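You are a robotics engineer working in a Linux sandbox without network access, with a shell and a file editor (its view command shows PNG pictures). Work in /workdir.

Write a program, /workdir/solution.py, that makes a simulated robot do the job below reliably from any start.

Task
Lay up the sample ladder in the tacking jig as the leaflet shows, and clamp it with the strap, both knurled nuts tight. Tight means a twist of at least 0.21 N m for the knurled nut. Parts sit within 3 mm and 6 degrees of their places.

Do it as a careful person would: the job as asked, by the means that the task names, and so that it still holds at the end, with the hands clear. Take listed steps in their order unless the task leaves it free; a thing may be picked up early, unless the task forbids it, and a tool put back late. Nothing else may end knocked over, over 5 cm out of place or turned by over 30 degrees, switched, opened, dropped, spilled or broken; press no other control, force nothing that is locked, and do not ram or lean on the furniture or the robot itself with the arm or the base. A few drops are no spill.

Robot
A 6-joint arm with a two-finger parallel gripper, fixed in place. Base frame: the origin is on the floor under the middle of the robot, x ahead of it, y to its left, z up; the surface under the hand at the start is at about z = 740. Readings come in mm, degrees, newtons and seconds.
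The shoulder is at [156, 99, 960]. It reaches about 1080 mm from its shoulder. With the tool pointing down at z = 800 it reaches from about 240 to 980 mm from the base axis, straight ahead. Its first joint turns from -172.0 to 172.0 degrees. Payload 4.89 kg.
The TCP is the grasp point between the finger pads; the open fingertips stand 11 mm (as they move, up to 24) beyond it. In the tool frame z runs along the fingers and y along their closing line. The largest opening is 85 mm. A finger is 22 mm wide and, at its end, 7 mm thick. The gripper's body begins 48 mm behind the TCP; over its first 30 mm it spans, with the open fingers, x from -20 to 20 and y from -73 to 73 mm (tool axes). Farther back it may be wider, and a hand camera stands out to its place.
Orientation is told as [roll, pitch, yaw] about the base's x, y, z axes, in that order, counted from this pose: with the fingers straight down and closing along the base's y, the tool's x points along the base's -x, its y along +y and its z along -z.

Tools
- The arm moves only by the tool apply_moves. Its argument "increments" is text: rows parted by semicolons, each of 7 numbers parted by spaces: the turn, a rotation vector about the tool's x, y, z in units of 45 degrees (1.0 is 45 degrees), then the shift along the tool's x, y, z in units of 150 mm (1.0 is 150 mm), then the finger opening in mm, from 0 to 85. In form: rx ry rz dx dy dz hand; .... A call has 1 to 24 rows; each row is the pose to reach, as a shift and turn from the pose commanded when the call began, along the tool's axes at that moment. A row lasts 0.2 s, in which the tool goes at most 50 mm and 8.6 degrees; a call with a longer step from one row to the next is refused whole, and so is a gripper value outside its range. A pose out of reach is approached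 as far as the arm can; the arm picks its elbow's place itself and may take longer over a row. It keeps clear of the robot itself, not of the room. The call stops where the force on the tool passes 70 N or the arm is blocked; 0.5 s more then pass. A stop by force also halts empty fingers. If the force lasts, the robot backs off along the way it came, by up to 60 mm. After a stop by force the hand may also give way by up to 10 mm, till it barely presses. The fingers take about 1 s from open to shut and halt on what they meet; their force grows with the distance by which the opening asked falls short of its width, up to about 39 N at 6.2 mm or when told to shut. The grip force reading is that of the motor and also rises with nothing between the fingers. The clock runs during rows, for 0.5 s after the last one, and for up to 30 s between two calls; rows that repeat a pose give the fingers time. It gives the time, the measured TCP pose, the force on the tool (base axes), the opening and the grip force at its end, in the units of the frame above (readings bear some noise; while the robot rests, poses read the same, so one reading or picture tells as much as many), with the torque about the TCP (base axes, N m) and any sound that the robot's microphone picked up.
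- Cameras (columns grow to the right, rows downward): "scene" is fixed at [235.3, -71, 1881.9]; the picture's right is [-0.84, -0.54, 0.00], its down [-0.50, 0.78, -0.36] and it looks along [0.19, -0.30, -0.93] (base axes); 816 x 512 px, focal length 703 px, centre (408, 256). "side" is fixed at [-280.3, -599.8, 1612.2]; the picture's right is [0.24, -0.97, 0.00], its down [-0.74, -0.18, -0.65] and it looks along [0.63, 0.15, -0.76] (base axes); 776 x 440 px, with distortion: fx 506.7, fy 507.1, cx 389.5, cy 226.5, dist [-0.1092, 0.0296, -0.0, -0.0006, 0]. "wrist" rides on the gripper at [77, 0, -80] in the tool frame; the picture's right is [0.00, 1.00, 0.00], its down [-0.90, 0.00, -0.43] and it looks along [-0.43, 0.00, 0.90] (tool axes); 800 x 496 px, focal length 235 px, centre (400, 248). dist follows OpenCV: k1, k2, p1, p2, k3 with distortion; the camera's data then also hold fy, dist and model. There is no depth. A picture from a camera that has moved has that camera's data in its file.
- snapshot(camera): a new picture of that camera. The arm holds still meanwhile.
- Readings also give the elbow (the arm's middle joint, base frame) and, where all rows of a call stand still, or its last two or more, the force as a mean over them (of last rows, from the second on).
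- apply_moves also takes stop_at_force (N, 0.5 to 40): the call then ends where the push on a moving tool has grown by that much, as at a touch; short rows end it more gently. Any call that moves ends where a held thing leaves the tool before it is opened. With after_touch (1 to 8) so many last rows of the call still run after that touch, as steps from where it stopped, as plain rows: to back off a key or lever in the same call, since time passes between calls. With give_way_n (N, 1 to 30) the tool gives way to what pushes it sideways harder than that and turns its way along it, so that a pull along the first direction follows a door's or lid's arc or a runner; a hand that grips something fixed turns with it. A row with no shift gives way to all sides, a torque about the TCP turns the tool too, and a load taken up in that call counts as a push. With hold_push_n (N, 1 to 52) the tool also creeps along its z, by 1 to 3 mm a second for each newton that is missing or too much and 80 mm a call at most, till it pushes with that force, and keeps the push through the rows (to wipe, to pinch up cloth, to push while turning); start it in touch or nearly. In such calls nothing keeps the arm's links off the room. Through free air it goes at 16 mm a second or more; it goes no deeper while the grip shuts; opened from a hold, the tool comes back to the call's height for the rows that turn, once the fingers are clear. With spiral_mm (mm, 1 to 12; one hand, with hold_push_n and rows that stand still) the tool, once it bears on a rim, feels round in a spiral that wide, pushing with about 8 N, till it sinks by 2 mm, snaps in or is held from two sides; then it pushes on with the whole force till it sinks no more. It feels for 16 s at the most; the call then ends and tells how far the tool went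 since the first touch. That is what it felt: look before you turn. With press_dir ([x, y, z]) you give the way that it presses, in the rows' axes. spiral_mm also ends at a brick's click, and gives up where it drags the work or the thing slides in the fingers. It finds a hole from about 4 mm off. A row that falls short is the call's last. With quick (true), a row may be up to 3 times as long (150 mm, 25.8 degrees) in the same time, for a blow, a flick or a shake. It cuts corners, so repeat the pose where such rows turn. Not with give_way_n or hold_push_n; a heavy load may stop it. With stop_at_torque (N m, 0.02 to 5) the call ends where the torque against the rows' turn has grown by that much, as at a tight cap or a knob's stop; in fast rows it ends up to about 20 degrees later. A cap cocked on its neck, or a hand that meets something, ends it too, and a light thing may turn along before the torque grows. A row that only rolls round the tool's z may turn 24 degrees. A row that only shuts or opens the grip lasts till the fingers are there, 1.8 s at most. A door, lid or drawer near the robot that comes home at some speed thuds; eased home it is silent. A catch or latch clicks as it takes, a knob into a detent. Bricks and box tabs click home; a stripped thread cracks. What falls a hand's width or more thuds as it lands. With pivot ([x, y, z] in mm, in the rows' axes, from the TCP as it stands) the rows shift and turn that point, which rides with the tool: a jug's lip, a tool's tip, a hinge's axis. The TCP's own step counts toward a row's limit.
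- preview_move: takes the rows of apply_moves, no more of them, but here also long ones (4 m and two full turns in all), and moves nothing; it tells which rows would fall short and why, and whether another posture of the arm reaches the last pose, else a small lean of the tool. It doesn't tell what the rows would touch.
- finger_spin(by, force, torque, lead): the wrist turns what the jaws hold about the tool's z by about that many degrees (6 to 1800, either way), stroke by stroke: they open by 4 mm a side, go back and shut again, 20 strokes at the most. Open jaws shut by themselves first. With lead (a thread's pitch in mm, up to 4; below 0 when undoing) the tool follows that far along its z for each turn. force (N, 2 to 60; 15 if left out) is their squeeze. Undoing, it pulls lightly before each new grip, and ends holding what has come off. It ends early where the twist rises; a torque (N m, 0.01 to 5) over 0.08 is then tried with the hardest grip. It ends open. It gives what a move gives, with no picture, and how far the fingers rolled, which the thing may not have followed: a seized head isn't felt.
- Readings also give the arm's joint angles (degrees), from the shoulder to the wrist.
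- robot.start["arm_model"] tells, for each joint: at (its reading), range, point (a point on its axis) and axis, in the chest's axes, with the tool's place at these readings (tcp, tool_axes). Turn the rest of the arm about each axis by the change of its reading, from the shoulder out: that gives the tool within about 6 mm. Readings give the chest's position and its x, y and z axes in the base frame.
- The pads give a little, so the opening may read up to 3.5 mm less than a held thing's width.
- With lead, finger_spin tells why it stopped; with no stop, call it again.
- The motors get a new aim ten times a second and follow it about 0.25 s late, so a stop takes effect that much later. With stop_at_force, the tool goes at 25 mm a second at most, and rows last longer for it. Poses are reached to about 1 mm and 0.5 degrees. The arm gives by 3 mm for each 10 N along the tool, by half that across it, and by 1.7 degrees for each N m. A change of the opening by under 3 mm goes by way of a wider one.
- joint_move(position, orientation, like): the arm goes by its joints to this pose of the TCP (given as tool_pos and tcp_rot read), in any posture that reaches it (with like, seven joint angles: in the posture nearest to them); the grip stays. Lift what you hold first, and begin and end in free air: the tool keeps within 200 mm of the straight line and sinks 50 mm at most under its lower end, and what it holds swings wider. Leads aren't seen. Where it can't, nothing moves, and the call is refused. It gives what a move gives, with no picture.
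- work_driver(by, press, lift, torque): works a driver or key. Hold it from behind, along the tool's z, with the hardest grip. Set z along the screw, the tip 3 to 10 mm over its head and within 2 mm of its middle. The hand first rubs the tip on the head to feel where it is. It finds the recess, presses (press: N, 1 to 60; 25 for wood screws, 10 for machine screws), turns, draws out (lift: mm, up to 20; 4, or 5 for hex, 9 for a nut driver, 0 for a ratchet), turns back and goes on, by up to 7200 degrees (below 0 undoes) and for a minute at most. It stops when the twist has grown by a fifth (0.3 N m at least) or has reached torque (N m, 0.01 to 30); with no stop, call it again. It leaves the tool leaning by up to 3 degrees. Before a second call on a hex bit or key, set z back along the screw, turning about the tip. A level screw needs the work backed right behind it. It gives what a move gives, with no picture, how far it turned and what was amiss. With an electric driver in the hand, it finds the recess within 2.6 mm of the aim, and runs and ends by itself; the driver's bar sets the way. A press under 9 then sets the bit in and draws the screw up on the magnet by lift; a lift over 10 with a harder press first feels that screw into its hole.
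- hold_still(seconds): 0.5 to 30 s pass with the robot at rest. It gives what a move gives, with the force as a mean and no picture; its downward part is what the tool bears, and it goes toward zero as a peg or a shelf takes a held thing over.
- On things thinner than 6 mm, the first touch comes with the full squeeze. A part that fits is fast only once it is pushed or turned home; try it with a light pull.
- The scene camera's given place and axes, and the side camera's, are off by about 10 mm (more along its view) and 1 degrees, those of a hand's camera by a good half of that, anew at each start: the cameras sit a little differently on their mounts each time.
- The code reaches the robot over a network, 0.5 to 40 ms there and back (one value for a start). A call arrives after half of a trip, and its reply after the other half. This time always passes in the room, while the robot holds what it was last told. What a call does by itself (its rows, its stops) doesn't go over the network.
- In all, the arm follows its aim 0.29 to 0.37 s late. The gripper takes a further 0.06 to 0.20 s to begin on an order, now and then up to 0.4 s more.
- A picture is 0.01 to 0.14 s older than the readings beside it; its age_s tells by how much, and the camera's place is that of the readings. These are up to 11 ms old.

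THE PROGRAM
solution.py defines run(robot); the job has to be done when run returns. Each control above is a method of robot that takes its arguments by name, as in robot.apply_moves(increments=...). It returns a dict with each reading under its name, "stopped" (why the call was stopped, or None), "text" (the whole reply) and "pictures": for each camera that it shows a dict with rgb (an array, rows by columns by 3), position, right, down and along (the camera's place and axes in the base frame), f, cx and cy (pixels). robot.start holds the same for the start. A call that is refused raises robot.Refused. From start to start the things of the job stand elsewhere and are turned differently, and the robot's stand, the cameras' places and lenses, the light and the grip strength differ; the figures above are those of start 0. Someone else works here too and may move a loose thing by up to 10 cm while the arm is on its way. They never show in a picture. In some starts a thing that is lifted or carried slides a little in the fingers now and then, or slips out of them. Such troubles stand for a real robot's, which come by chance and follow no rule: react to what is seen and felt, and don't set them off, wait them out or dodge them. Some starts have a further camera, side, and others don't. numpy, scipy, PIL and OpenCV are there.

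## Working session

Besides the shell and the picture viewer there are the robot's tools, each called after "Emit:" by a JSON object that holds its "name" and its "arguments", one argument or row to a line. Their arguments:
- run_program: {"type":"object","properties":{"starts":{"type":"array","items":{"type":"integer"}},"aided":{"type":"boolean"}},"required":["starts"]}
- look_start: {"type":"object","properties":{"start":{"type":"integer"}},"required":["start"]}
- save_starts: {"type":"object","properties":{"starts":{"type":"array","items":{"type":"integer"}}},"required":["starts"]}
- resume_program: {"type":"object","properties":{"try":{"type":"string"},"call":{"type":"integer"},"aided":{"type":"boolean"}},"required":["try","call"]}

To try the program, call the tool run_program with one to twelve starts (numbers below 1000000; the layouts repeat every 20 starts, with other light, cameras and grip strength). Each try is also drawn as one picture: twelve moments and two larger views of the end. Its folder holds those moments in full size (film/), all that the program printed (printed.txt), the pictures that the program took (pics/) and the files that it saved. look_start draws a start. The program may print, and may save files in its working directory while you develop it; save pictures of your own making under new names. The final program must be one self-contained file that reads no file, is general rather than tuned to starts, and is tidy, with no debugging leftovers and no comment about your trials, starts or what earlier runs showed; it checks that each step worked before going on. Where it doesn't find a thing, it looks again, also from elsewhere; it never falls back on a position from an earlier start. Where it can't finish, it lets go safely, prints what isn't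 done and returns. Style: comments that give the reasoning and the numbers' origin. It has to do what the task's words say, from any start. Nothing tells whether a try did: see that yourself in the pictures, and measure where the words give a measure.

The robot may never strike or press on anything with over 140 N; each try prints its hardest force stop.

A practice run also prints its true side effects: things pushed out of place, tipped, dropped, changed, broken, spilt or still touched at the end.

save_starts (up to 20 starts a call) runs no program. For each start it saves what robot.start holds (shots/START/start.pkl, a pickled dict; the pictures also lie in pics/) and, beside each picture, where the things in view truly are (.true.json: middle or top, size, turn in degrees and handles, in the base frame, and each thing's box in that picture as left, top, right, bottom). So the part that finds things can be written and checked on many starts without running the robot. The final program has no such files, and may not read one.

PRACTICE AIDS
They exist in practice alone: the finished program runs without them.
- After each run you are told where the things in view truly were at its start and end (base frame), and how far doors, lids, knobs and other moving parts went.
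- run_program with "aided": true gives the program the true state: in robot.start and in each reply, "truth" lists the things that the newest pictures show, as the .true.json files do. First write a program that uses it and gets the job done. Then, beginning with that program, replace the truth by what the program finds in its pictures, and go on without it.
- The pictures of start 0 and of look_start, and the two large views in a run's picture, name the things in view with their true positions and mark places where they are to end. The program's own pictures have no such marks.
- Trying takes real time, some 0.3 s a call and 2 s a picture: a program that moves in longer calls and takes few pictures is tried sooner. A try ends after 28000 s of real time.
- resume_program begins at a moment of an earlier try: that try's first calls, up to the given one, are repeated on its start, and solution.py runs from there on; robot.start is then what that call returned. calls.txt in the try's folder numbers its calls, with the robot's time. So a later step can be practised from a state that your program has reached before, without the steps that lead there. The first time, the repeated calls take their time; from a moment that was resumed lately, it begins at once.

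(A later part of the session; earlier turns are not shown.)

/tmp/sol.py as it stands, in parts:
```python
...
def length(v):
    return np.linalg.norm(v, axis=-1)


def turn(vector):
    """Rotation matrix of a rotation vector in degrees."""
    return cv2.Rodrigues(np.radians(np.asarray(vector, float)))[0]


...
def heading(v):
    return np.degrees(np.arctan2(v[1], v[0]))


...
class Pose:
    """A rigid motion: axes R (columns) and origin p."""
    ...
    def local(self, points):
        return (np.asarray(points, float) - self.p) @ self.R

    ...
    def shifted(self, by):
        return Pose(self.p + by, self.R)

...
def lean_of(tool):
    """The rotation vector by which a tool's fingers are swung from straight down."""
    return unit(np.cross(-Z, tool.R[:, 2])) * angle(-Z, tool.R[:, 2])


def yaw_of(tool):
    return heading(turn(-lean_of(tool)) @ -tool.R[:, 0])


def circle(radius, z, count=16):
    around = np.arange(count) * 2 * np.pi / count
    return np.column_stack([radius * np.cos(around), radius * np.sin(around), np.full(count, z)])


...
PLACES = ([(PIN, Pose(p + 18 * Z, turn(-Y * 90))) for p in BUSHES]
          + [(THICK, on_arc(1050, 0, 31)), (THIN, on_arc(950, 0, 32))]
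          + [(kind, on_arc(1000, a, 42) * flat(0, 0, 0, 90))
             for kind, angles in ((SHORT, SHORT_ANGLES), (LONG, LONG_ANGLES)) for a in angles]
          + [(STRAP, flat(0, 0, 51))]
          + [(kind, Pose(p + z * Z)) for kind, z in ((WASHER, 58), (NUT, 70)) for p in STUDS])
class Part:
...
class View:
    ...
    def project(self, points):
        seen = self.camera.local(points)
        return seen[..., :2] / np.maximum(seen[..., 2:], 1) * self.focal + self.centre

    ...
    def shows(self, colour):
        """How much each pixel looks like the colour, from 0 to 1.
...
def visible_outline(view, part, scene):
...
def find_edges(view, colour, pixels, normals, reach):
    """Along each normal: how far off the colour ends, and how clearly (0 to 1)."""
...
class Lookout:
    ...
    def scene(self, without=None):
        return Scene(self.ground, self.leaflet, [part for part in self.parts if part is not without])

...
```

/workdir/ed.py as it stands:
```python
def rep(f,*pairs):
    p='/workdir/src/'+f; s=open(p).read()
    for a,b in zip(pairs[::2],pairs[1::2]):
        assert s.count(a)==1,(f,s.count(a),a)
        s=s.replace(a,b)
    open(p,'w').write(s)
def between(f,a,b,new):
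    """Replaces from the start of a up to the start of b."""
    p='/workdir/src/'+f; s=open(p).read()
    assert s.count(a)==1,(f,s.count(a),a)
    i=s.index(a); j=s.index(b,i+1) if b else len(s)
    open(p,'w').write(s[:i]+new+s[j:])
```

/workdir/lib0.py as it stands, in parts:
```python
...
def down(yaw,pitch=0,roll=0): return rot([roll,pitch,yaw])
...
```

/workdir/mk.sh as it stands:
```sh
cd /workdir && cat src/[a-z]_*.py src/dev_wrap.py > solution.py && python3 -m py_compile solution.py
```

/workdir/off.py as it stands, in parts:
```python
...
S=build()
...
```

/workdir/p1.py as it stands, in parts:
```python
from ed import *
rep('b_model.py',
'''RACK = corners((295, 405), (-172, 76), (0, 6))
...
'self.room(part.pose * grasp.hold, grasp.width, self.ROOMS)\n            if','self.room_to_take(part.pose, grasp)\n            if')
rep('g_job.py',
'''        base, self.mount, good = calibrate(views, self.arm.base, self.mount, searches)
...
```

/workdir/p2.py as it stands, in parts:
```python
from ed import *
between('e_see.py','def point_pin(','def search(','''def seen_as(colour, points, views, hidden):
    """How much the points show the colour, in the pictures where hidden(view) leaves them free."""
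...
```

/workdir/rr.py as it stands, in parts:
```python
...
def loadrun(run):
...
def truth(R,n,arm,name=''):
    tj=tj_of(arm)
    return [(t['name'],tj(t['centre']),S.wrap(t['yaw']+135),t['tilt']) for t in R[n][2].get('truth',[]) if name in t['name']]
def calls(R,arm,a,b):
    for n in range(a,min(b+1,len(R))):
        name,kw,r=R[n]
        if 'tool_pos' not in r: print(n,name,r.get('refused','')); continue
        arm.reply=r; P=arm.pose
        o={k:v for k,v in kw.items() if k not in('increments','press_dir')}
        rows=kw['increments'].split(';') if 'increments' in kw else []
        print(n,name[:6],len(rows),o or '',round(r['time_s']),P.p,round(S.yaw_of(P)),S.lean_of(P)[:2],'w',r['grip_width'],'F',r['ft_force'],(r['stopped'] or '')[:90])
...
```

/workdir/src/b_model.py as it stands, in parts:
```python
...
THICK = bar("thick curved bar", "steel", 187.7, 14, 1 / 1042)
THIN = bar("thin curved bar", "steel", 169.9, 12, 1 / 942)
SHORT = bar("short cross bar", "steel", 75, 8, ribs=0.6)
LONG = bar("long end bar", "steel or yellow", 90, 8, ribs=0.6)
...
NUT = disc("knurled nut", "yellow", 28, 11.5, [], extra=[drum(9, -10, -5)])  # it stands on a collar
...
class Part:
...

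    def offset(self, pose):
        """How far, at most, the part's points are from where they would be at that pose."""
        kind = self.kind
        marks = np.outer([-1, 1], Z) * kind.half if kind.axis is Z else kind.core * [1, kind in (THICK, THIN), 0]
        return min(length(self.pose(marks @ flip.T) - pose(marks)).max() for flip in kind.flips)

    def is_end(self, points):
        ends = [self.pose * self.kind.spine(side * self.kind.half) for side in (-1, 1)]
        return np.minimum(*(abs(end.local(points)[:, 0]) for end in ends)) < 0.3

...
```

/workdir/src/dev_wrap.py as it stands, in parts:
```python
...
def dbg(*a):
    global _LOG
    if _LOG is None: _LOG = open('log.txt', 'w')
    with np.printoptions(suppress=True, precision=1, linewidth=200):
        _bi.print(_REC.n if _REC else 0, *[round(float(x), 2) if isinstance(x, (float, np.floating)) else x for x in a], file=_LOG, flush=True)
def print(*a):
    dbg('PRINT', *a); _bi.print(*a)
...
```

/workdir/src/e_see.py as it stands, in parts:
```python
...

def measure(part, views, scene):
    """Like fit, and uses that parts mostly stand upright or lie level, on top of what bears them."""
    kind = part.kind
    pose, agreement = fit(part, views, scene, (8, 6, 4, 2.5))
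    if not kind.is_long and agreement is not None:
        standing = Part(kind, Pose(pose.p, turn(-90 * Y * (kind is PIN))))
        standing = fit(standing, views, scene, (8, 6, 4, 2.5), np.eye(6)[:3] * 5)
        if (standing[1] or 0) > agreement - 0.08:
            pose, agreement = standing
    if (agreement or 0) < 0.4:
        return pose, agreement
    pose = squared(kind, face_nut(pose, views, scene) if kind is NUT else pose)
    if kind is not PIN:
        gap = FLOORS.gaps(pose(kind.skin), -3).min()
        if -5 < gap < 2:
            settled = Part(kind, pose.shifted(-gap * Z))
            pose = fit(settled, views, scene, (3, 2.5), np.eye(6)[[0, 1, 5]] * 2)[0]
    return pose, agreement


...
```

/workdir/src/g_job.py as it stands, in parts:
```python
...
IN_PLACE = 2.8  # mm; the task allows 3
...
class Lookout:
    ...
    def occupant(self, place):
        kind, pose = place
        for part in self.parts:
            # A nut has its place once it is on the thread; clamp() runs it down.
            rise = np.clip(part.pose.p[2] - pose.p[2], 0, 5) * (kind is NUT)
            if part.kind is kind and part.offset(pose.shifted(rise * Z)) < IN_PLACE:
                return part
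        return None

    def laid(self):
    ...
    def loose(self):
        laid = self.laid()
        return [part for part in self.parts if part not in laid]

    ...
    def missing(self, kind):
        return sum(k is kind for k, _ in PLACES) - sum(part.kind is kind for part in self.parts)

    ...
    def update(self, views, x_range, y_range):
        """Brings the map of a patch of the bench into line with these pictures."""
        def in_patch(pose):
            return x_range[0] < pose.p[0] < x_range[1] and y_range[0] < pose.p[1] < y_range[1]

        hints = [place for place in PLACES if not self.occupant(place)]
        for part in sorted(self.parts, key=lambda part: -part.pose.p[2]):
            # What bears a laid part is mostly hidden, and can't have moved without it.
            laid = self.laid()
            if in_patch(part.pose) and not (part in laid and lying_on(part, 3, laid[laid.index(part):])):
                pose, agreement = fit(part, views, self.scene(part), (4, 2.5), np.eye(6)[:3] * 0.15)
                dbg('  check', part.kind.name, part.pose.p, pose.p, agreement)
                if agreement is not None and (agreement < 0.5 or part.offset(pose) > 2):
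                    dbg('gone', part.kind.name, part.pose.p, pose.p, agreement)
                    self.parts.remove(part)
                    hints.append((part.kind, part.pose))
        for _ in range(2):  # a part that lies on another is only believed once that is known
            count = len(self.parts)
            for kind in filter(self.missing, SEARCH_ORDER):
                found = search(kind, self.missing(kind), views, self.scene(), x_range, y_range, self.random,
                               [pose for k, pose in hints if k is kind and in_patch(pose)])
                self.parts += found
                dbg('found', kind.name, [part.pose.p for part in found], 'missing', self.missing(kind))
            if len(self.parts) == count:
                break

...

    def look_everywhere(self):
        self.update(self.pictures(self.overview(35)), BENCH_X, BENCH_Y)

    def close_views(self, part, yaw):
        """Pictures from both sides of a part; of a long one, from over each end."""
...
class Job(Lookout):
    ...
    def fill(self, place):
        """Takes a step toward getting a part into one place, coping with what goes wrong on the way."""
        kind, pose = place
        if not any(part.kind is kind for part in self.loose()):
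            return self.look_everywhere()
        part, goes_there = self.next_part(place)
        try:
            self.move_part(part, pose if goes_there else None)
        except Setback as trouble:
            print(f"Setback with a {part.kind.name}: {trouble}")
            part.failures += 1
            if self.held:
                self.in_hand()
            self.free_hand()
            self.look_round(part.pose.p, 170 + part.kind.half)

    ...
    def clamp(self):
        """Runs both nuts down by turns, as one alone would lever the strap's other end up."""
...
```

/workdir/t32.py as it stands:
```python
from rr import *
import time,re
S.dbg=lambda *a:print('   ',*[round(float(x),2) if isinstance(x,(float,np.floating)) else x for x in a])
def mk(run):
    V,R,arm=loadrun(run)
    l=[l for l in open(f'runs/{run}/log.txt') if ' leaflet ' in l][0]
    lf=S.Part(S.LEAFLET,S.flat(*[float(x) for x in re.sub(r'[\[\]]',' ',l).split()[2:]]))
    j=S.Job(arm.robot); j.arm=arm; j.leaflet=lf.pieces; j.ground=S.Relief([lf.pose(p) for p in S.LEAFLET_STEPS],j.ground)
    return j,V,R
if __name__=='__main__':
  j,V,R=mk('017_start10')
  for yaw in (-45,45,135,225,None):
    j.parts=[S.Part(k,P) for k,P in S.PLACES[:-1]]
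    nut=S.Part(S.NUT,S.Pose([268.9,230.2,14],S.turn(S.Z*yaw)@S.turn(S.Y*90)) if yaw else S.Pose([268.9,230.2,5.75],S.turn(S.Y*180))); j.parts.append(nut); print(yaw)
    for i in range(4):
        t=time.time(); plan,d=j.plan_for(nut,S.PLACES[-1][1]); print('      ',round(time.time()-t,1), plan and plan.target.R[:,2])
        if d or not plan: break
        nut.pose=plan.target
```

```bash
cd /workdir && awk '($1>=185 && $1<=280) || ($1>=387 && $1<=409) || ($1>=491 && $1<=618)' runs/020_start40/log.txt | grep -v -E "plan|over|last look|cand|gripped" | cut -c1-130; python3 - <<'E'
from rr import *
V,R,arm=loadrun('020_start40')
for n in (216,248,280): print(n,truth(R,n,arm,'thin'))
P=S.PLACES[10][1]
for n in (409,491,522,556,588,618): print(n,[P.local(t[1]) for t in truth(R,n,arm,'short') if S.length(t[1]-P.p)<10])
E
```

```text
185 confirm thick curved bar [ 0. 64. 31.] [ 0.8 64.1 29.2] [ 0.   0.  -0.1] 0.92
185 ==== place 5 thin curved bar attempt 1 t 283.7
193 confirm thin curved bar [-303.8   38.6   24. ] [-305.7   39.9   24. ] [ 0.   0.  -0.2] 0.9
205 lowered [-0.5  1.3 -0.1] [-0.3, -0.2, -2.9] [0.05, 0.0, -0.13] 12.0
216 confirm thin curved bar [  0. -36.  32.] [  0.3 -35.   29.4] [-0.  0.  0.] 0.84
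216 ==== place 5 thin curved bar attempt 2 t 329.0
224 confirm thin curved bar [  0.3 -35.   29.4] [  0.8 -35.5  28.5] [ 0.  -0.9  0.2] 0.85
237 lowered [ 1.2 -0.2  0.3] [1.1, -0.5, -3.0] [-0.02, -0.03, -0.02] 11.8
248 confirm thin curved bar [  0. -36.  32.] [  1.2 -36.5  28.3] [ 0.  -1.   0.4] 0.84
248 ==== place 5 thin curved bar attempt 3 t 374.2
256 confirm thin curved bar [  1.2 -36.5  28.3] [  1.  -37.3  27. ] [-0.   1.  -0.3] 0.75
269 lowered [-0.2 -0.  -4.2] [0.5, 0.0, -2.5] [-0.06, -0.01, 0.03] 11.6
280 confirm thin curved bar [  0. -36.  32.] [  0.3 -36.   30.5] [-0.   0.   0.1] 0.86
280 ==== place 6 short cross bar attempt 1 t 421.3
387 confirm short cross bar [21.8 13.8 42. ] [21.4 13.8 42.4] [ 1.8 -0.  -0.4] 0.73
387 ==== place 10 short cross bar attempt 1 t 585.9
391 confirm short cross bar [ 352.4 -125.9   25.1] [ 352.9 -125.6   24.1] [ 0.   0.  -0.1] 0.92
402 lowered [0.7 0.2 3.5] [0.2, 0.7, -0.8] [0.02, 0.0, 0.01] 7.3
409 confirm short cross bar [65.4 11.9 42. ] [65.7 11.8 40.7] [-0.   0.   0.2] 0.79
409 ==== place 11 short cross bar attempt 1 t 616.5
491   check short cross bar [21.4 13.8 42.4] [21.3 13.8 42.7] 0.56
491   check short cross bar [-64.9  11.9  42.4] [-64.8  11.9  42.1] 0.63
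491   check long end bar [-151.8    2.4   41.9] [-152.1    2.4   41.9] 0.64
491   check short cross bar [109.6   8.   41.8] [109.7   8.   42. ] 0.67
491   check long end bar [151.4   2.5  41.5] [151.6   2.4  42. ] 0.71
491   check short cross bar [-21.9  13.8  41.2] [-21.6  13.8  41.9] 0.57
491   check short cross bar [-108.5    8.1   41.1] [-108.5    8.1   41.5] 0.66
491   check short cross bar [65.7 11.8 40.7] [66.  11.8 41.5] 0.49
491 gone short cross bar [65.7 11.8 40.7] [66.  11.8 41.5] 0.49
491   check stop pin [197.3  45.4  40.4] [197.2  45.5  40.5] 0.83
491   check stop pin [178.9 -53.   40.4] [179.  -53.   40.4] 0.62
491   check stop pin [-196.8   45.7   40.4] [-196.8   45.8   40.4] 0.84
491   check stop pin [-178.9  -53.    40.2] [-178.8  -53.1   40.3] 0.65
491 found short cross bar [array([67.5, 18.7, 43.8])] missing 0
491 ==== place 10 short cross bar attempt 1 t 735.2
495 confirm short cross bar [67.5 18.7 43.8] [66.1 18.8 41.3] [-1.5  0.1  1.2] 0.78
506 lowered [-0.1 -0.9  7.7] [-0.3, -0.1, -0.9] [-0.05, -0.02, 0.03] 7.0
509 lowered [-1.4 -1.6  6.9] [-0.2, -0.4, -1.0] [0.0, 0.0, 0.01] 7.0
512 lowered [-0.5  2.   6.5] [0.3, -0.6, -0.3] [0.0, 0.01, 0.0] 7.0
515 lowered [-1.2 -0.3  4.4] [-0.1, -0.3, -1.3] [-0.01, 0.0, 0.01] 7.0
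522 confirm short cross bar [65.4 11.9 42. ] [64.4 12.1 45.4] [-3.5  0.2  0.2] 0.8
522 ==== place 10 short cross bar attempt 2 t 778.2
526 confirm short cross bar [64.4 12.1 45.4] [64.6 12.1 44.6] [-0.1  0.  -0.1] 0.82
539 lowered [1.  1.2 7.2] [-0.1, -0.1, -1.1] [0.02, 0.0, -0.03] 7.0
543 lowered [ 0.1 -0.7  5.7] [0.4, -0.2, -0.5] [0.03, -0.01, 0.03] 7.0
546 lowered [0.1 2.7 5.2] [1.0, 0.3, -0.7] [0.0, -0.01, -0.02] 7.0
549 lowered [-0.8  0.5  3.8] [-0.7, 0.8, -0.5] [0.02, -0.02, 0.0] 7.0
556 confirm short cross bar [65.4 11.9 42. ] [64.7 12.1 45.3] [-3.6  0.2 -0.1] 0.88
556 ==== place 10 short cross bar attempt 3 t 823.1
560 confirm short cross bar [64.7 12.1 45.3] [64.9 12.1 45.4] [ 0.2 -0.   0.4] 0.79
570 lowered [ 0.4 -0.1  7.5] [0.2, 0.4, 0.1] [-0.01, 0.01, 0.02] 7.5
575 lowered [-0.5 -1.8  6.6] [-0.2, -0.1, -0.1] [-0.03, 0.0, 0.03] 7.4
578 lowered [-1.   2.8  4.6] [-0.5, -0.1, -0.5] [-0.02, 0.0, 0.02] 7.4
581 lowered [0.3 2.7 3.6] [0.0, 0.7, 0.0] [0.0, 0.05, -0.01] 7.4
588 confirm short cross bar [65.4 11.9 42. ] [65.8 12.1 45.3] [-3.9  0.2  0.5] 0.85
588 ==== place 10 short cross bar attempt 4 t 866.2
592 confirm short cross bar [65.8 12.1 45.3] [65.7 12.1 45.2] [ 0.4 -0.  -0.2] 0.85
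602 lowered [0.9 0.2 7.6] [-0.9, -0.1, -0.4] [0.0, 0.01, 0.01] 7.2
605 lowered [ 0.5 -1.5  7.7] [-0.4, 0.5, -0.1] [-0.02, -0.06, 0.01] 7.2
608 lowered [0.5 2.2 5.3] [-0.4, 0.0, -0.9] [0.0, 0.01, 0.0] 7.2
611 lowered [0.4 2.9 3.1] [0.7, -1.0, -0.5] [0.02, 0.02, 0.0] 7.2
618 confirm short cross bar [65.4 11.9 42. ] [65.3 11.9 41.2] [-0.  -0.   0.2] 0.81
618 ==== place 14 strap attempt 1 t 907.0
216 [('thin curved bar', array([  0.4, -42.6,  32. ]), 0.0, 0)]
248 [('thin curved bar', array([  1.1, -43.3,  32. ]), 0.0, 0)]
280 [('thin curved bar', array([ -0.4, -43.3,  32. ]), 0.0, 0)]
409 [array([-0. , -0.7,  0. ])]
491 [array([-0. , -0.7,  0. ])]
522 [array([-7.2,  0.2,  4. ])]
556 [array([-7.2,  0.2,  4. ])]
588 [array([-4.2, -1. ,  4. ])]
618 [array([0.7, 0. , 0. ])]
```

```bash
cd /workdir && cat > t34.py <<'E'
from t32 import *
j,V,R=mk('020_start40')
def draw(v,part,sc,Z=2):
    c=cv2.resize(v.rgb,None,fx=Z,fy=Z,interpolation=cv2.INTER_CUBIC)
    pts,nr=S.visible_outline(v,part,sc)
    if len(pts):
        px=v.project(pts); m,d=S.find_edges(v,part.kind.colour,px,nr,2.5)
        for q,mm,dd,n in zip(px,m,d,nr): cv2.circle(c,tuple(np.int32((q+.5)*Z)),1,(0,255,0) if dd>.3 and abs(mm)<1.5 else (0,0,255) if dd>.3 else (255,255,0),-1)
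    s=cv2.cvtColor(cv2.resize(np.uint8(v.shows('steel')*255),None,fx=Z,fy=Z),cv2.COLOR_GRAY2RGB)
    return c,s
if __name__=='__main__':
    j.parts=[S.Part(k,P) for k,P in S.PLACES[:6]]
    ns=[n for n in V if n<=256][-4:]
    a,b=draw(V[ns[1]],j.parts[5],j.scene(j.parts[5]))
    cv2.imwrite('/tmp/a.png',np.vstack([a[:520],b[:520]])[...,::-1]); print(V[ns[0]].bench_tint)
E
python3 t34.py
```

```text
(0.018671274185180664, 0.15279845893383026)
```

View /tmp/a.png

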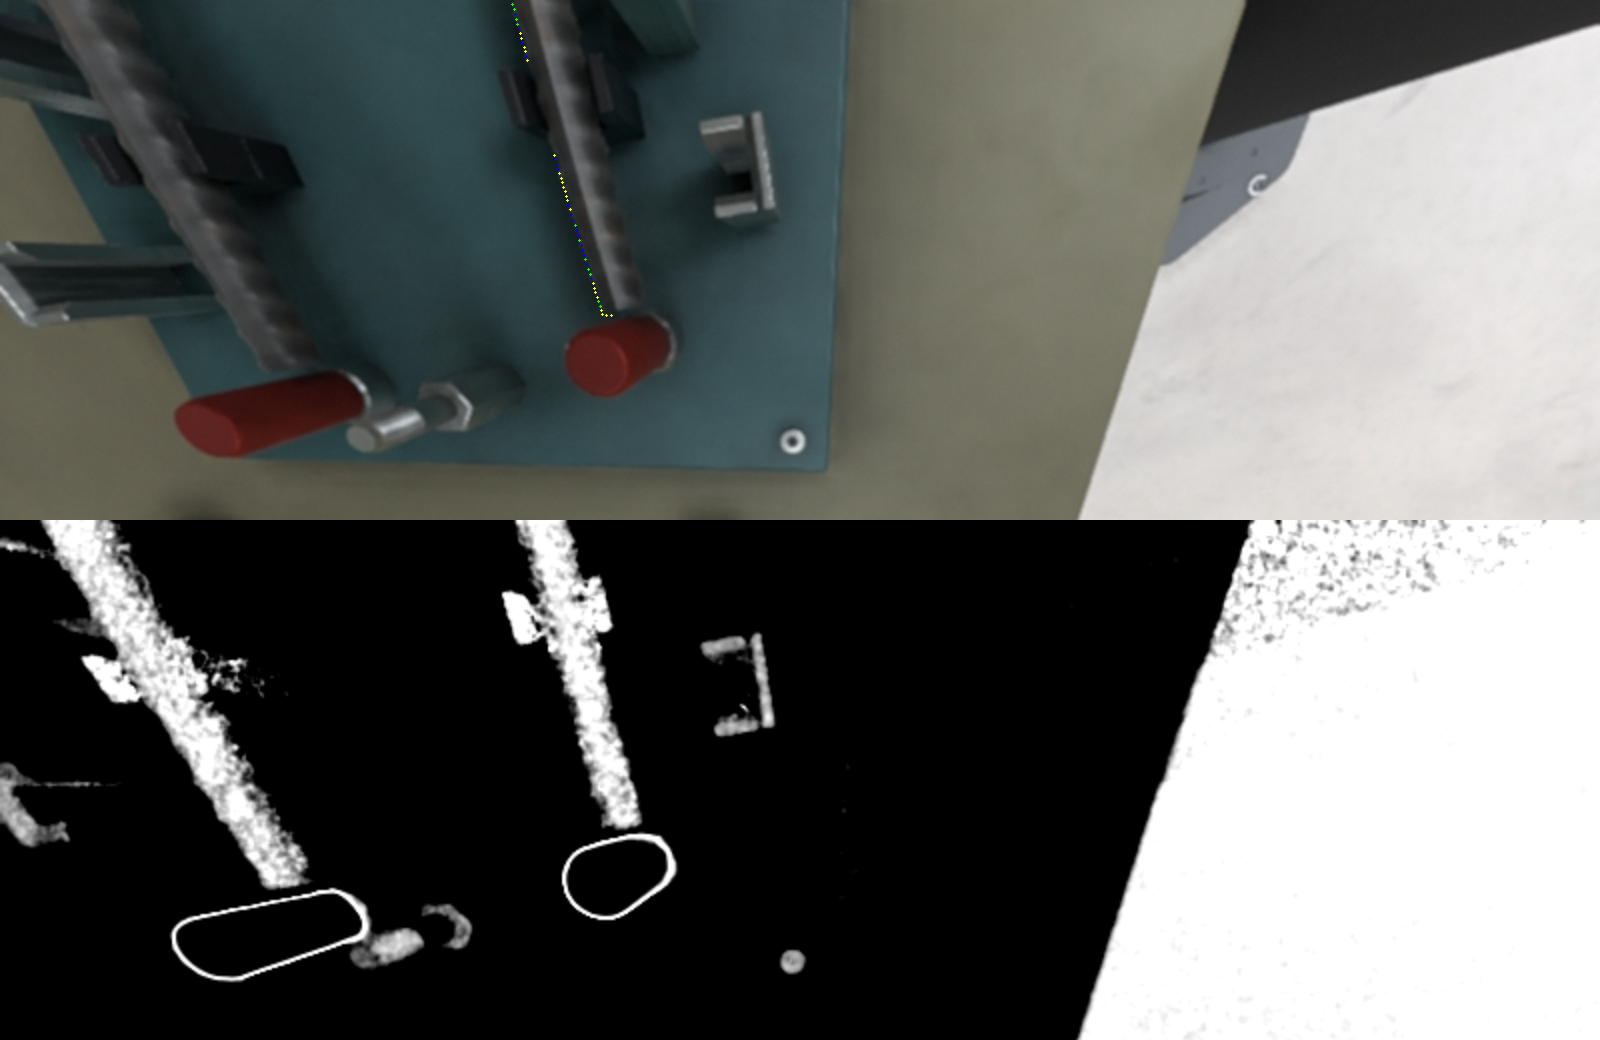

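```bash
cd /workdir && python3 - <<'E'
from ed import *
between('b_model.py','    def offset(self','    def is_end','''    def offset(self, pose, slack=(0, 0)):
        """How far, at most, the part's points are from where they would be at that pose, less a slack in height."""
        kind = self.kind
        marks = np.outer([-1, 1], Z) * kind.half if kind.axis is Z else kind.core * [1, kind in (THICK, THIN), 0]
        misses = np.array([self.pose(marks @ flip.T) - pose(marks) for flip in kind.flips])
        return length(misses - np.clip(misses, *slack) * Z).max(1).min()

''')
rep('g_job.py','''        for part in self.parts:
            # A nut has its place once it is on the thread; clamp() runs it down.
            rise = np.clip(part.pose.p[2] - pose.p[2], 0, 5) * (kind is NUT)
            if part.kind is kind and part.offset(pose.shifted(rise * Z)) < IN_PLACE:
                return part
        return None
''','''        # Nothing can lie lower than its seat, though a bar with dark flanks may seem to.
        # A nut has its place once it is on the thread; clamp() runs it down.
        slack = (-7, 5 if kind is NUT else 0)
        return next((part for part in self.parts if part.kind is kind and part.offset(pose, slack) < IN_PLACE), None)
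''',
'''    def look_everywhere(self):
''','''    def look_at(self, place):
        """Looks closely whether a part that is not on the map is at its place after all."""
        part = Part(*place)
        part.pose, agreement = measure(part, self.close_views(part, heading(part.pose.R[:, 0])), self.scene())
        found = (agreement or 0) > 0.55
        self.parts += [part] * int(found)
        dbg('look_at', part.kind.name, part.pose.p, agreement)
        return found

    def look_everywhere(self):
''',
'''        if not any(part.kind is kind for part in self.loose()):
''','''        if self.missing(kind) and self.look_at(place):
            return
        if not any(part.kind is kind for part in self.loose()):
''')
rep('e_see.py','''def measure(part, views, scene):''','''def between_pockets(kind, pose):
    """A cross bar's pose, corrected along it if it lies in the jig, where the pockets hide its ends.

    If it is level it lies between them. If an end rides on a pocket, 8 mm higher, it is off toward that end.
    """
    for place in (place for k, place in PLACES if k is kind):
        along, across, height = pose.local(place.p)
        if abs(along) < 15 and abs(across) < 3 and abs(height) < 6 and abs(pose.R[:, 0] @ place.R[:, 1]) < 0.05:
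            high_end = np.sign(pose.R[2, 0]) * (abs(pose.R[2, 0]) * kind.half > 2)
            return pose * Pose(X * (along + high_end * max(4, -high_end * along)))
    return pose


def measure(part, views, scene):''',
'''np.eye(6)[[0, 1, 5]] * 2)[0]
    return pose, agreement''','''np.eye(6)[[0, 1, 5]] * 2)[0]
    return between_pockets(kind, pose) if kind in (SHORT, LONG) else pose, agreement''')
E
sh mk.sh; cat > t35.py <<'E'
from t32 import *
j,V,R=mk('020_start40')
j.parts=[S.Part(k,P) for k,P in S.PLACES[:14]]
P=S.PLACES[10][1]; part=j.parts[10]
for n in (409,495,522,556,588,618):
    vs=[V[k] for k in V if k<=n][-2:]
    pose,a=S.measure(S.Part(S.SHORT,P*S.Pose([5,0,0])),vs,j.scene(part)); part.pose=pose
    print(n,P.local(pose.p),round(a,2),bool(j.occupant(S.PLACES[10])),[P.local(t[1]) for t in truth(R,n,j.arm,'short') if S.length(t[1]-P.p)<10])
print([round(S.heading(P.R[:,0])) for k,P in S.PLACES])
# empty places: agreement should be low
for run in ('020_start40','021_start41','019_start2'):
    j,V,R=mk(run); L=[l.split() for l in open(f'runs/{run}/log.txt') if '====' in l]; out=[]
    first={}
    for l in L: first.setdefault(int(l[3]),int(l[0]))
    for i in range(1,19):
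        j.parts=[S.Part(k,P) for k,P in S.PLACES[:i]]
        vs=[V[k] for k in V if k<=first[i]][-4 if i in (5,6,14,15) else -2:]
        pose,a=S.measure(S.Part(*S.PLACES[i]),vs,j.scene()); out.append((i,a and round(float(a),2)))
    print(out)
E
python3 t35.py
```

```text
409 [ 0.  -0.4 -1.2] 0.78 True [array([-0. , -0.7,  0. ])]
495 [-0.  -0.3 -0.9] 0.74 True [array([-0. , -0.7,  0. ])]
522 [-3.8  1.1  3.5] 0.77 False [array([-7.2,  0.2,  4. ])]
556 [-3.8  0.8  3.5] 0.85 False [array([-7.2,  0.2,  4. ])]
588 [-3.8 -0.4  3.5] 0.84 False [array([-4.2, -1. ,  4. ])]
618 [-0.   0.2 -1.3] 0.73 True [array([0.7, 0. , 0. ])]
[0, 0, 0, 0, 0, 0, 96, 94, 91, 89, 86, 84, 99, 81, 0, 0, 0, 0, 0]
[(1, np.float64(0.0)), (2, None), (3, np.float64(0.0)), (4, 0.02), (5, 0.02), (6, np.float64(0.0)), (7, np.float64(0.0)), (8, np.float64(0.0)), (9, np.float64(0.0)), (10, np.float64(0.0)), (11, np.float64(0.0)), (12, np.float64(0.0)), (13, None), (14, np.float64(0.0)), (15, None), (16, None), (17, None), (18, None)]
[(1, np.float64(0.0)), (2, None), (3, np.float64(0.0)), (4, 0.02), (5, 0.08), (6, np.float64(0.0)), (7, np.float64(0.0)), (8, np.float64(0.0)), (9, np.float64(0.0)), (10, np.float64(0.0)), (11, np.float64(0.0)), (12, np.float64(0.0)), (13, None), (14, 0.0), (15, 0.21), (16, None), (17, None), (18, None)]
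[(1, np.float64(0.0)), (2, None), (3, np.float64(0.0)), (4, 0.01), (5, 0.07), (6, np.float64(0.0)), (7, np.float64(0.0)), (8, np.float64(0.0)), (9, 0.0), (10, np.float64(0.0)), (11, np.float64(0.0)), (12, np.float64(0.0)), (13, None), (14, np.float64(0.0)), (15, 0.19), (16, None), (17, None), (18, None)]
```

```bash
cd /workdir && python3 - <<'E'
from ed import *
rep('g_job.py','''        part.pose, agreement = measure(part, self.close_views(part, heading(part.pose.R[:, 0])), self.scene())
        found = (agreement or 0) > 0.55
        self.parts += [part] * int(found)
        dbg('look_at', part.kind.name, part.pose.p, agreement)
        return found
''','''        views = self.close_views(part, heading(part.pose.R[:, 0]) if part.kind.is_long else 90)
        part.pose, agreement = measure(part, views, self.scene())
        dbg('look_at', part.kind.name, part.pose.p, agreement)
        if (agreement or 0) > 0.55:
            self.parts.append(part)
        return part in self.parts
''','''                if agreement is not None and (agreement < 0.5 or part.offset(pose) > 2):''',
'''                enough = 0.35 if part in laid else 0.5  # an empty place in the jig agrees by 0.2 at most
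                if agreement is not None and (agreement < enough or part.offset(pose) > 2):''')
E
sh mk.sh; cat t29.py
```

```text
from t17 import *
S.dbg=lambda *a:None
def show(j,p,place):
    t=time.time(); plan,d=j.plan_for(p,place)
    if plan: print(p.kind.name,p.pose.p,'plan',d,round(plan.cost,1),plan.grasp.family,round(time.time()-t,1)); return
    s=S.Planner(j.arm,j.scene(p)).slide(p)
    print(p.kind.name,p.pose.p,'slide',s and (s[0].p,round(S.yaw_of(s[0])),s[1],s[2]),round(time.time()-t,1))
    if s: p.pose=p.pose.shifted(s[2]*(1-10/S.length(s[2])*(s[1]==0))); plan,d=j.plan_for(p,place); print('    then',plan and (d,round(plan.cost,1),plan.grasp.family))
if __name__=='__main__':
  for r in ('005_start26','006_start19'):
    j=mkjob(r); show(j,[p for p in j.parts if p.kind is S.THIN][0],S.PLACES[5][1])
  j=mkjob('006_start12')
  for kind,pose,k in ((S.SHORT,S.flat(229.2,0,4,90),6),(S.SHORT,S.flat(0,-114.2,4,0),6),(S.SHORT,S.flat(290.8,-50,4,90),6),(S.PIN,S.flat(233,0,8,90),0),(S.STRAP,S.flat(-237.5,0,5,90),14),
      (S.WASHER,S.flat(236.6,0,2),15),(S.NUT,S.flat(240,100,10),17),(S.SHORT,S.flat(350,85,4,0),6),(S.NUT,S.Pose([100,160,5.75],S.turn(180*S.X)),17),(S.NUT,S.Pose([100,160,14],S.turn(90*S.Y)),17),(S.THICK,S.flat(0,-117.5,7,0),4)):
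    p=S.Part(kind,pose); j.parts.append(p); show(j,p,S.PLACES[k][1]); j.parts.remove(p)
```

Emit:
{"name": "run_program", "arguments": {
  "starts": [62,67,70,77],
  "aided": true
}}

```text
start 62: the program ran to its end; ended at 1402 s after 698 calls; force stops 1, the hardest at 86 N; side effects: none; picture: runs/022_start62/film.png
truly, at the start (base frame, mm): thick curved bar middle [723.0, -189.0, 765.0], turned -45.0 degrees; thin curved bar middle [594.0, -236.0, 761.0], turned -29.0 degrees; long end bar middle [136.0, -585.0, 764.0], turned -135.0 degrees; short cross bar middle [91.0, -543.0, 764.0], turned -135.0 degrees; short cross bar middle [110.0, -567.0, 764.0], turned -135.0 degrees; short cross bar middle [158.0, -607.0, 764.0], turned -135.0 degrees; short cross bar middle [178.0, -631.0, 764.0], turned -135.0 degrees; short cross bar middle [220.0, -677.0, 764.0], turned -135.0 degrees; short cross bar middle [246.0, -694.0, 764.0], turned -135.0 degrees; long end bar middle [200.0, -653.0, 764.0], turned -135.0 degrees; stop pin middle [237.0, -931.0, 763.0], turned 175.0 degrees; stop pin middle [346.0, -854.0, 763.0], turned 135.0 degrees; stop pin middle [432.0, -883.0, 763.0], turned 57.0 degrees; stop pin middle [398.0, -803.0, 763.0], turned 17.0 degrees; hold-down strap middle [763.0, -149.0, 763.0], turned -45.0 degrees; clamp washer middle [334.0, -685.0, 759.0], turned -135.0 degrees
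truly, at the end (base frame, mm): thick curved bar middle [489.0, -446.0, 771.0], turned -135.0 degrees; thin curved bar middle [419.0, -375.0, 772.0], turned 45.0 degrees; long end bar middle [344.0, -516.0, 782.0], turned 126.0 degrees; short cross bar middle [378.0, -490.0, 782.0], turned 129.0 degrees; short cross bar middle [411.0, -462.0, 782.0], turned 131.0 degrees; short cross bar middle [443.0, -433.0, 782.0], turned 134.0 degrees; short cross bar middle [504.0, -369.0, 782.0], turned 139.0 degrees; short cross bar middle [474.0, -401.0, 782.0], turned 136.0 degrees; short cross bar middle [532.0, -335.0, 782.0], turned 141.0 degrees; long end bar middle [558.0, -301.0, 782.0], turned -36.0 degrees; stop pin middle [342.0, -578.0, 776.0], turned 174.0 degrees; stop pin middle [285.0, -496.0, 776.0], turned 135.0 degrees; stop pin middle [620.0, -299.0, 776.0], turned 52.0 degrees; stop pin middle [538.0, -242.0, 776.0], turned 16.0 degrees; hold-down strap middle [448.0, -406.0, 790.0], turned 45.0 degrees; clamp washer middle [586.0, -269.0, 798.0], turned -135.0 degrees
Setback with a thin curved bar: stopped in row 12: the force on the tool passed its limit at 86 N (the readings are from after the stop); the commanded pose is now the measured one
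The ladder is laid up and clamped.

start 67: the program ran to its end; ended at 1390 s after 686 calls; force stops 0; side effects: none; picture: runs/022_start67/film.png
truly, at the start (base frame, mm): thick curved bar middle [998.0, -24.0, 747.0], turned 134.0 degrees; thin curved bar middle [900.0, -154.0, 764.0], turned -45.0 degrees; long end bar middle [349.0, -514.0, 764.0], turned -135.0 degrees; short cross bar middle [303.0, -472.0, 764.0], turned -135.0 degrees; short cross bar middle [323.0, -496.0, 764.0], turned -135.0 degrees; short cross bar middle [371.0, -536.0, 764.0], turned -135.0 degrees; short cross bar middle [391.0, -560.0, 764.0], turned -135.0 degrees; short cross bar middle [432.0, -606.0, 764.0], turned -135.0 degrees; short cross bar middle [458.0, -623.0, 764.0], turned -135.0 degrees; long end bar middle [412.0, -582.0, 764.0], turned -135.0 degrees; stop pin middle [373.0, -733.0, 763.0], turned -143.0 degrees; stop pin middle [437.0, -345.0, 763.0], turned 173.0 degrees; stop pin middle [723.0, -676.0, 763.0], turned -34.0 degrees; stop pin middle [623.0, -610.0, 763.0], turned 146.0 degrees; hold-down strap middle [975.0, -78.0, 763.0], turned -45.0 degrees; clamp washer middle [547.0, -614.0, 759.0], turned -135.0 degrees
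truly, at the end (base frame, mm): thick curved bar middle [699.0, -376.0, 771.0], turned -135.0 degrees; thin curved bar middle [631.0, -305.0, 772.0], turned -135.0 degrees; long end bar middle [555.0, -445.0, 782.0], turned 126.0 degrees; short cross bar middle [590.0, -418.0, 782.0], turned 129.0 degrees; short cross bar middle [623.0, -391.0, 782.0], turned 131.0 degrees; short cross bar middle [656.0, -361.0, 782.0], turned 134.0 degrees; short cross bar middle [715.0, -298.0, 782.0], turned 139.0 degrees; short cross bar middle [686.0, -330.0, 782.0], turned 136.0 degrees; short cross bar middle [744.0, -264.0, 782.0], turned 141.0 degrees; long end bar middle [770.0, -229.0, 782.0], turned 144.0 degrees; stop pin middle [497.0, -425.0, 776.0], turned -143.0 degrees; stop pin middle [751.0, -171.0, 776.0], turned 172.0 degrees; stop pin middle [554.0, -507.0, 776.0], turned -37.0 degrees; stop pin middle [833.0, -228.0, 776.0], turned 146.0 degrees; hold-down strap middle [662.0, -335.0, 790.0], turned 45.0 degrees; clamp washer middle [799.0, -198.0, 797.0], turned -135.0 degrees
The ladder is laid up and clamped.

start 70: the program ran to its end; ended at 1462 s after 731 calls; force stops 0; side effects: none; picture: runs/022_start70/film.png
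truly, at the start (base frame, mm): thick curved bar middle [987.0, -29.0, 747.0], turned -48.0 degrees; thin curved bar middle [829.0, -154.0, 764.0], turned -45.0 degrees; long end bar middle [278.0, -514.0, 764.0], turned -135.0 degrees; short cross bar middle [232.0, -472.0, 764.0], turned -135.0 degrees; short cross bar middle [252.0, -496.0, 764.0], turned -135.0 degrees; short cross bar middle [300.0, -536.0, 764.0], turned -135.0 degrees; short cross bar middle [320.0, -560.0, 764.0], turned -135.0 degrees; short cross bar middle [362.0, -606.0, 764.0], turned -135.0 degrees; short cross bar middle [388.0, -624.0, 764.0], turned -135.0 degrees; long end bar middle [342.0, -582.0, 764.0], turned -135.0 degrees; stop pin middle [542.0, -585.0, 763.0], turned -156.0 degrees; stop pin middle [469.0, -807.0, 763.0], turned 67.0 degrees; stop pin middle [585.0, -679.0, 763.0], turned 101.0 degrees; stop pin middle [637.0, -718.0, 763.0], turned -70.0 degrees; hold-down strap middle [904.0, -78.0, 763.0], turned -45.0 degrees; clamp washer middle [476.0, -614.0, 759.0], turned -135.0 degrees
truly, at the end (base frame, mm): thick curved bar middle [630.0, -377.0, 771.0], turned -135.0 degrees; thin curved bar middle [560.0, -304.0, 772.0], turned -135.0 degrees; long end bar middle [485.0, -445.0, 782.0], turned -53.0 degrees; short cross bar middle [519.0, -418.0, 782.0], turned -51.0 degrees; short cross bar middle [552.0, -391.0, 782.0], turned -49.0 degrees; short cross bar middle [585.0, -362.0, 782.0], turned 134.0 degrees; short cross bar middle [645.0, -297.0, 782.0], turned -41.0 degrees; short cross bar middle [616.0, -331.0, 782.0], turned 136.0 degrees; short cross bar middle [674.0, -264.0, 782.0], turned -39.0 degrees; long end bar middle [701.0, -230.0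, 782.0], turned -36.0 degrees; stop pin middle [679.0, -172.0, 776.0], turned -155.0 degrees; stop pin middle [483.0, -507.0, 776.0], turned 67.0 degrees; stop pin middle [762.0, -228.0, 776.0], turned 12.0 degrees; stop pin middle [426.0, -425.0, 776.0], turned -65.0 degrees; hold-down strap middle [591.0, -336.0, 790.0], turned 45.0 degrees; clamp washer middle [729.0, -198.0, 797.0], turned -149.0 degrees
Setback with a stop pin: stopped in row 1: the held thing left the tool; the commanded pose is now the measured one
Setback with a knurled nut: stopped in row 13: the held thing left the tool; the commanded pose is now the measured one
The ladder is laid up and clamped.

start 77: the program ran to its end; ended at 1377 s after 667 calls; force stops 0; side effects: none; picture: runs/022_start77/film.png
truly, at the start (base frame, mm): thick curved bar middle [829.0, -83.0, 765.0], turned -45.0 degrees; thin curved bar middle [683.0, -131.0, 755.0], turned -20.0 degrees; long end bar middle [243.0, -479.0, 764.0], turned -135.0 degrees; short cross bar middle [197.0, -437.0, 764.0], turned -135.0 degrees; short cross bar middle [217.0, -461.0, 764.0], turned -135.0 degrees; short cross bar middle [265.0, -501.0, 764.0], turned -135.0 degrees; short cross bar middle [284.0, -525.0, 764.0], turned -135.0 degrees; short cross bar middle [326.0, -571.0, 764.0], turned -135.0 degrees; short cross bar middle [367.0, -574.0, 764.0], turned -135.0 degrees; long end bar middle [306.0, -546.0, 764.0], turned -135.0 degrees; stop pin middle [635.0, -498.0, 763.0], turned -110.0 degrees; stop pin middle [554.0, -505.0, 763.0], turned -33.0 degrees; stop pin middle [485.0, -544.0, 763.0], turned -4.0 degrees; stop pin middle [396.0, -808.0, 763.0], turned 71.0 degrees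; hold-down strap middle [869.0, -43.0, 763.0], turned -45.0 degrees; clamp washer middle [441.0, -579.0, 759.0], turned -135.0 degrees
truly, at the end (base frame, mm): thick curved bar middle [595.0, -339.0, 771.0], turned -135.0 degrees; thin curved bar middle [524.0, -270.0, 772.0], turned -135.0 degrees; long end bar middle [450.0, -410.0, 782.0], turned 126.0 degrees; short cross bar middle [484.0, -384.0, 782.0], turned 129.0 degrees; short cross bar middle [518.0, -356.0, 782.0], turned 131.0 degrees; short cross bar middle [550.0, -325.0, 782.0], turned 133.0 degrees; short cross bar middle [610.0, -262.0, 782.0], turned 139.0 degrees; short cross bar middle [580.0, -294.0, 782.0], turned 136.0 degrees; short cross bar middle [638.0, -229.0, 782.0], turned -39.0 degrees; long end bar middle [663.0, -194.0, 782.0], turned 144.0 degrees; stop pin middle [644.0, -136.0, 776.0], turned -109.0 degrees; stop pin middle [727.0, -193.0, 776.0], turned -33.0 degrees; stop pin middle [391.0, -389.0, 776.0], turned -4.0 degrees; stop pin middle [448.0, -471.0, 776.0], turned 71.0 degrees; hold-down strap middle [555.0, -300.0, 790.0], turned -135.0 degrees; clamp washer middle [693.0, -162.0, 797.0], turned -135.0 degrees
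The ladder is laid up and clamped.
```

```bash
cd /workdir && python3 ev.py $(cd runs; ls -d 022*) | cut -c1-150; grep -B6 -A18 "86 N" runs/022_start62/log.txt | grep -v -E "check|cand" | cut -c1-170; cat > t36.py <<'E'
from t32 import *
np.set_printoptions(suppress=True,precision=1,linewidth=200)
def rows(R,arm,n):
    k=n-1
    while 'tcp_rot' not in R[k][2]: k-=1
    arm.reply=R[k][2]; P=arm.pose; out=[]
    for row in R[n][1]['increments'].split(';'):
        v=np.array([float(x) for x in row.split()]); out.append((P*S.Pose(v[3:6]*150,S.turn(v[:3]*45)),v[6]))
    return out
if __name__=='__main__':
    j,V,R=mk(sys.argv[1]); arm=j.arm
    for n,r in enumerate(R):
        if 'passed its limit' in (r[2].get('stopped') or ''):
            calls(R,arm,n-3,n+8)
            for Q,w in rows(R,arm,n): print('   ',Q.p,round(S.yaw_of(Q)),S.lean_of(Q),w)
            print([k for k in V if n-8<k<n+14], j.leaflet[0][[0,3]])
E
python3 t36.py 022_start62
```

```text
022_start62 cal [0.5 0.3] along 4:-0.1 5:-0.9 6:0.2 7:0.6 8:0.2 9:0.9 10:0.7 11:1.0 12:0.2 13:0.9 14:0.6 | max across 1.5 z 1.0 all 1.7 698 real 585.6
022_start67 cal [-0.1 -0.2] along 4:1.9 5:-0.3 6:-0.0 7:-0.4 8:-0.1 9:0.6 10:0.4 11:-0.1 12:-0.7 13:0.0 14:-1.0 | max across 0.9 z 1.0 all 1.9 686 rea
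022_start70 cal [-0.1  0.1] along 4:1.4 5:-0.8 6:0.5 7:-0.5 8:1.1 9:1.1 10:0.2 11:-0.3 12:1.3 13:0.4 14:-0.1 | max across 1.7 z 1.0 all 2.2 731 real 6
022_start77 cal [0.  0.1] along 4:-0.8 5:0.7 6:0.2 7:-0.0 8:-0.5 9:0.2 10:1.4 11:1.0 12:-1.3 13:0.9 14:-0.1 | max across 0.7 z 1.0 all 1.4 667 real 58
181 ==== place 5 thin curved bar attempt 1 t 292.8
181 plan thin curved bar [-186.2 -137.3   18. ] True 7.22 ((0, 0, 0, 0), 0, 8) 30 17.0 [  0. -36.  32.] [(114, 13), (0, 0)]
189 confirm thin curved bar [-186.2 -137.3   18. ] [-188.7 -134.    18.5] [-0.4 -0.4 -0.4] 0.66
189 plan thin curved bar [-188.7 -134.    18.5] True 7.26 ((0, 0, 0, 0), 0, 8) 30 17.0 [  0. -36.  32.] [(113, 14), (0, 0)]
191 last look [-0.6 -0.8 -0. ] 0.76
195 gripped 12.2 [ 0.6 -0.3  0.1] [ 0.1 -0.  -0.3]
197 PRINT Setback with a thin curved bar: stopped in row 12: the force on the tool passed its limit at 86 N (the readings are from after the stop); the commanded pose is 
204 over [ 1.1 -0.6 30.7] [-0.1 -0.2 -0.7]
205 lowered [ 0.9  0.9 25.6] [-0.4, -4.4, -2.0] [-0.18, 0.05, -1.13] 47.2
219 gone thin curved bar [-179.1 -143.1   35.1] [-179.1 -143.1   35.1] 0.01
219 found thin curved bar [array([-243.1,  -50.8,   18.7])] missing 0
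219 ==== place 5 thin curved bar attempt 2 t 347.6
219 plan thin curved bar [-243.1  -50.8   18.7] False 17.84 ((0, -40, 180, 330), 0, 8) 30 24 [-264.   36.   24.] [(128, 14), (92, 30)]
227 confirm thin curved bar [-243.1  -50.8   18.7] [-242.4  -51.1   18.8] [ 1.1 -1.5 -0. ] 0.9
227 plan thin curved bar [-242.4  -51.1   18.8] False 18.21 ((0, -40, 180, 315), 0, 8) 30 24 [-300.   72.   24.] [(128, 3), (92, 45)]
229 last look [ 1.  -0.2 -0. ] 0.5
233 gripped 12.3 [-0.  -0.5  0.7] [-0.1 -0.   0.2]
194 apply_ 6 {'stop_at_force': 7} 313 [-191.5 -135.6   34.2] 114 [  4.5 -12.9] w 29.8 F [0.0, 0.2, 0.0] 
195 apply_ 1  314 [-191.7 -135.8   34.3] 114 [  4.6 -12.9] w 12.2 F [0.4, 0.5, 0.6] 
196 apply_ 3 {'stop_at_force': 18} 316 [-191.8 -134.8   46.6] 114 [  4.4 -12.9] w 12.2 F [0.2, 0.0, -1.9] 
197 apply_ 20  319 [-151.5 -118.2  101. ] 79 [ 0.7 -4.7] w 35.5 F [2.1, 4.9, -1.5] stopped in row 12: the force on the tool passed its limit at 86 N (the readings are from a
198 apply_ 2  320 [-154.7 -120.   109.3] 79 [ 0.3 -4.6] w 33.8 F [3.0, 6.7, -3.6] 
199 apply_ 19  325 [-174.1 -143.9   56.6] 163 [ 5.5 -1.5] w 40.4 F [-9.8, -3.7, -1.1] 
200 apply_ 2  326 [-177.9 -146.    57.4] 167 [4.4 0.1] w 46.8 F [-13.0, -6.8, -1.3] 
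201 apply_ 1  327 [-177.9 -146.4   57.1] 167 [4.5 0. ] w 48.0 F [-14.0, -8.1, -2.4] 
202 apply_ 1  328 [-177.7 -146.2   56.8] 168 [4.4 0.6] w 48.3 F [-14.8, -8.1, -1.7] 
203 apply_ 1  329 [-178.2 -146.4   56.8] 168 [4.5 0.4] w 48.9 F [-16.5, -7.7, -2.3] 
204 apply_ 1  330 [-178.  -146.2   56.3] 168 [4.6 0.5] w 48.9 F [-16.0, -8.3, -1.6] 
205 apply_ 15 {'stop_at_force': 2.5} 331 [-178.4 -145.    51.2] 166 [5.7 0.3] w 47.2 F [-0.4, -4.4, -2.0] stopped in row 5: the force on the tool changed by as much as was asked; the commanded pos
    [-191.8 -134.8   67.3] 114 [  4.4 -12.9   0. ] 0.0
    [-191.9 -134.7   88. ] 114 [  4.4 -12.9   0. ] 0.0
    [-191.9 -134.7  108.7] 114 [  4.4 -12.9   0. ] 0.0
    [-183.  -130.   108.7] 108 [  4.2 -12.3   0. ] 0.0
    [-174.1 -125.4  108.7] 103 [  4.  -11.7   0. ] 0.0
    [-165.2 -120.8  106.9] 98 [  3.8 -11.1   0. ] 0.0
    [-156.3 -116.1  104.7] 93 [  3.6 -10.5   0. ] 0.0
    [-147.4 -111.5  104.7] 87 [ 3.4 -9.9  0. ] 0.0
    [-138.5 -106.9  104.7] 82 [ 3.2 -9.3  0. ] 0.0
    [-129.6 -102.2  104.7] 77 [ 3.  -8.7  0. ] 0.0
    [-120.8  -97.6  104.7] 71 [ 2.8 -8.1  0. ] 0.0
    [-111.9  -92.9  104.7] 66 [ 2.5 -7.5  0. ] 0.0
    [-103.   -88.3  104.7] 61 [ 2.3 -6.9  0. ] 0.0
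    [-94.1 -83.7 104.7] 56 [ 2.1 -6.3  0. ] 0.0
    [-85.2 -79.  104.7] 50 [ 1.9 -5.7  0. ] 0.0
    [-76.3 -74.4 104.7] 45 [ 1.7 -5.2  0. ] 0.0
    [-67.4 -69.8 104.7] 40 [ 1.5 -4.6  0. ] 0.0
    [-58.5 -65.1 104.7] 34 [ 1.3 -4.   0. ] 0.0
    [-49.6 -60.5 104.7] 29 [ 1.1 -3.4  0. ] 0.0
    [-40.7 -55.8 104.7] 24 [ 0.9 -2.8  0. ] 0.0
[191] [[-279.5  225.8    0. ]
 [ 154.5  222.4    0. ]]
```

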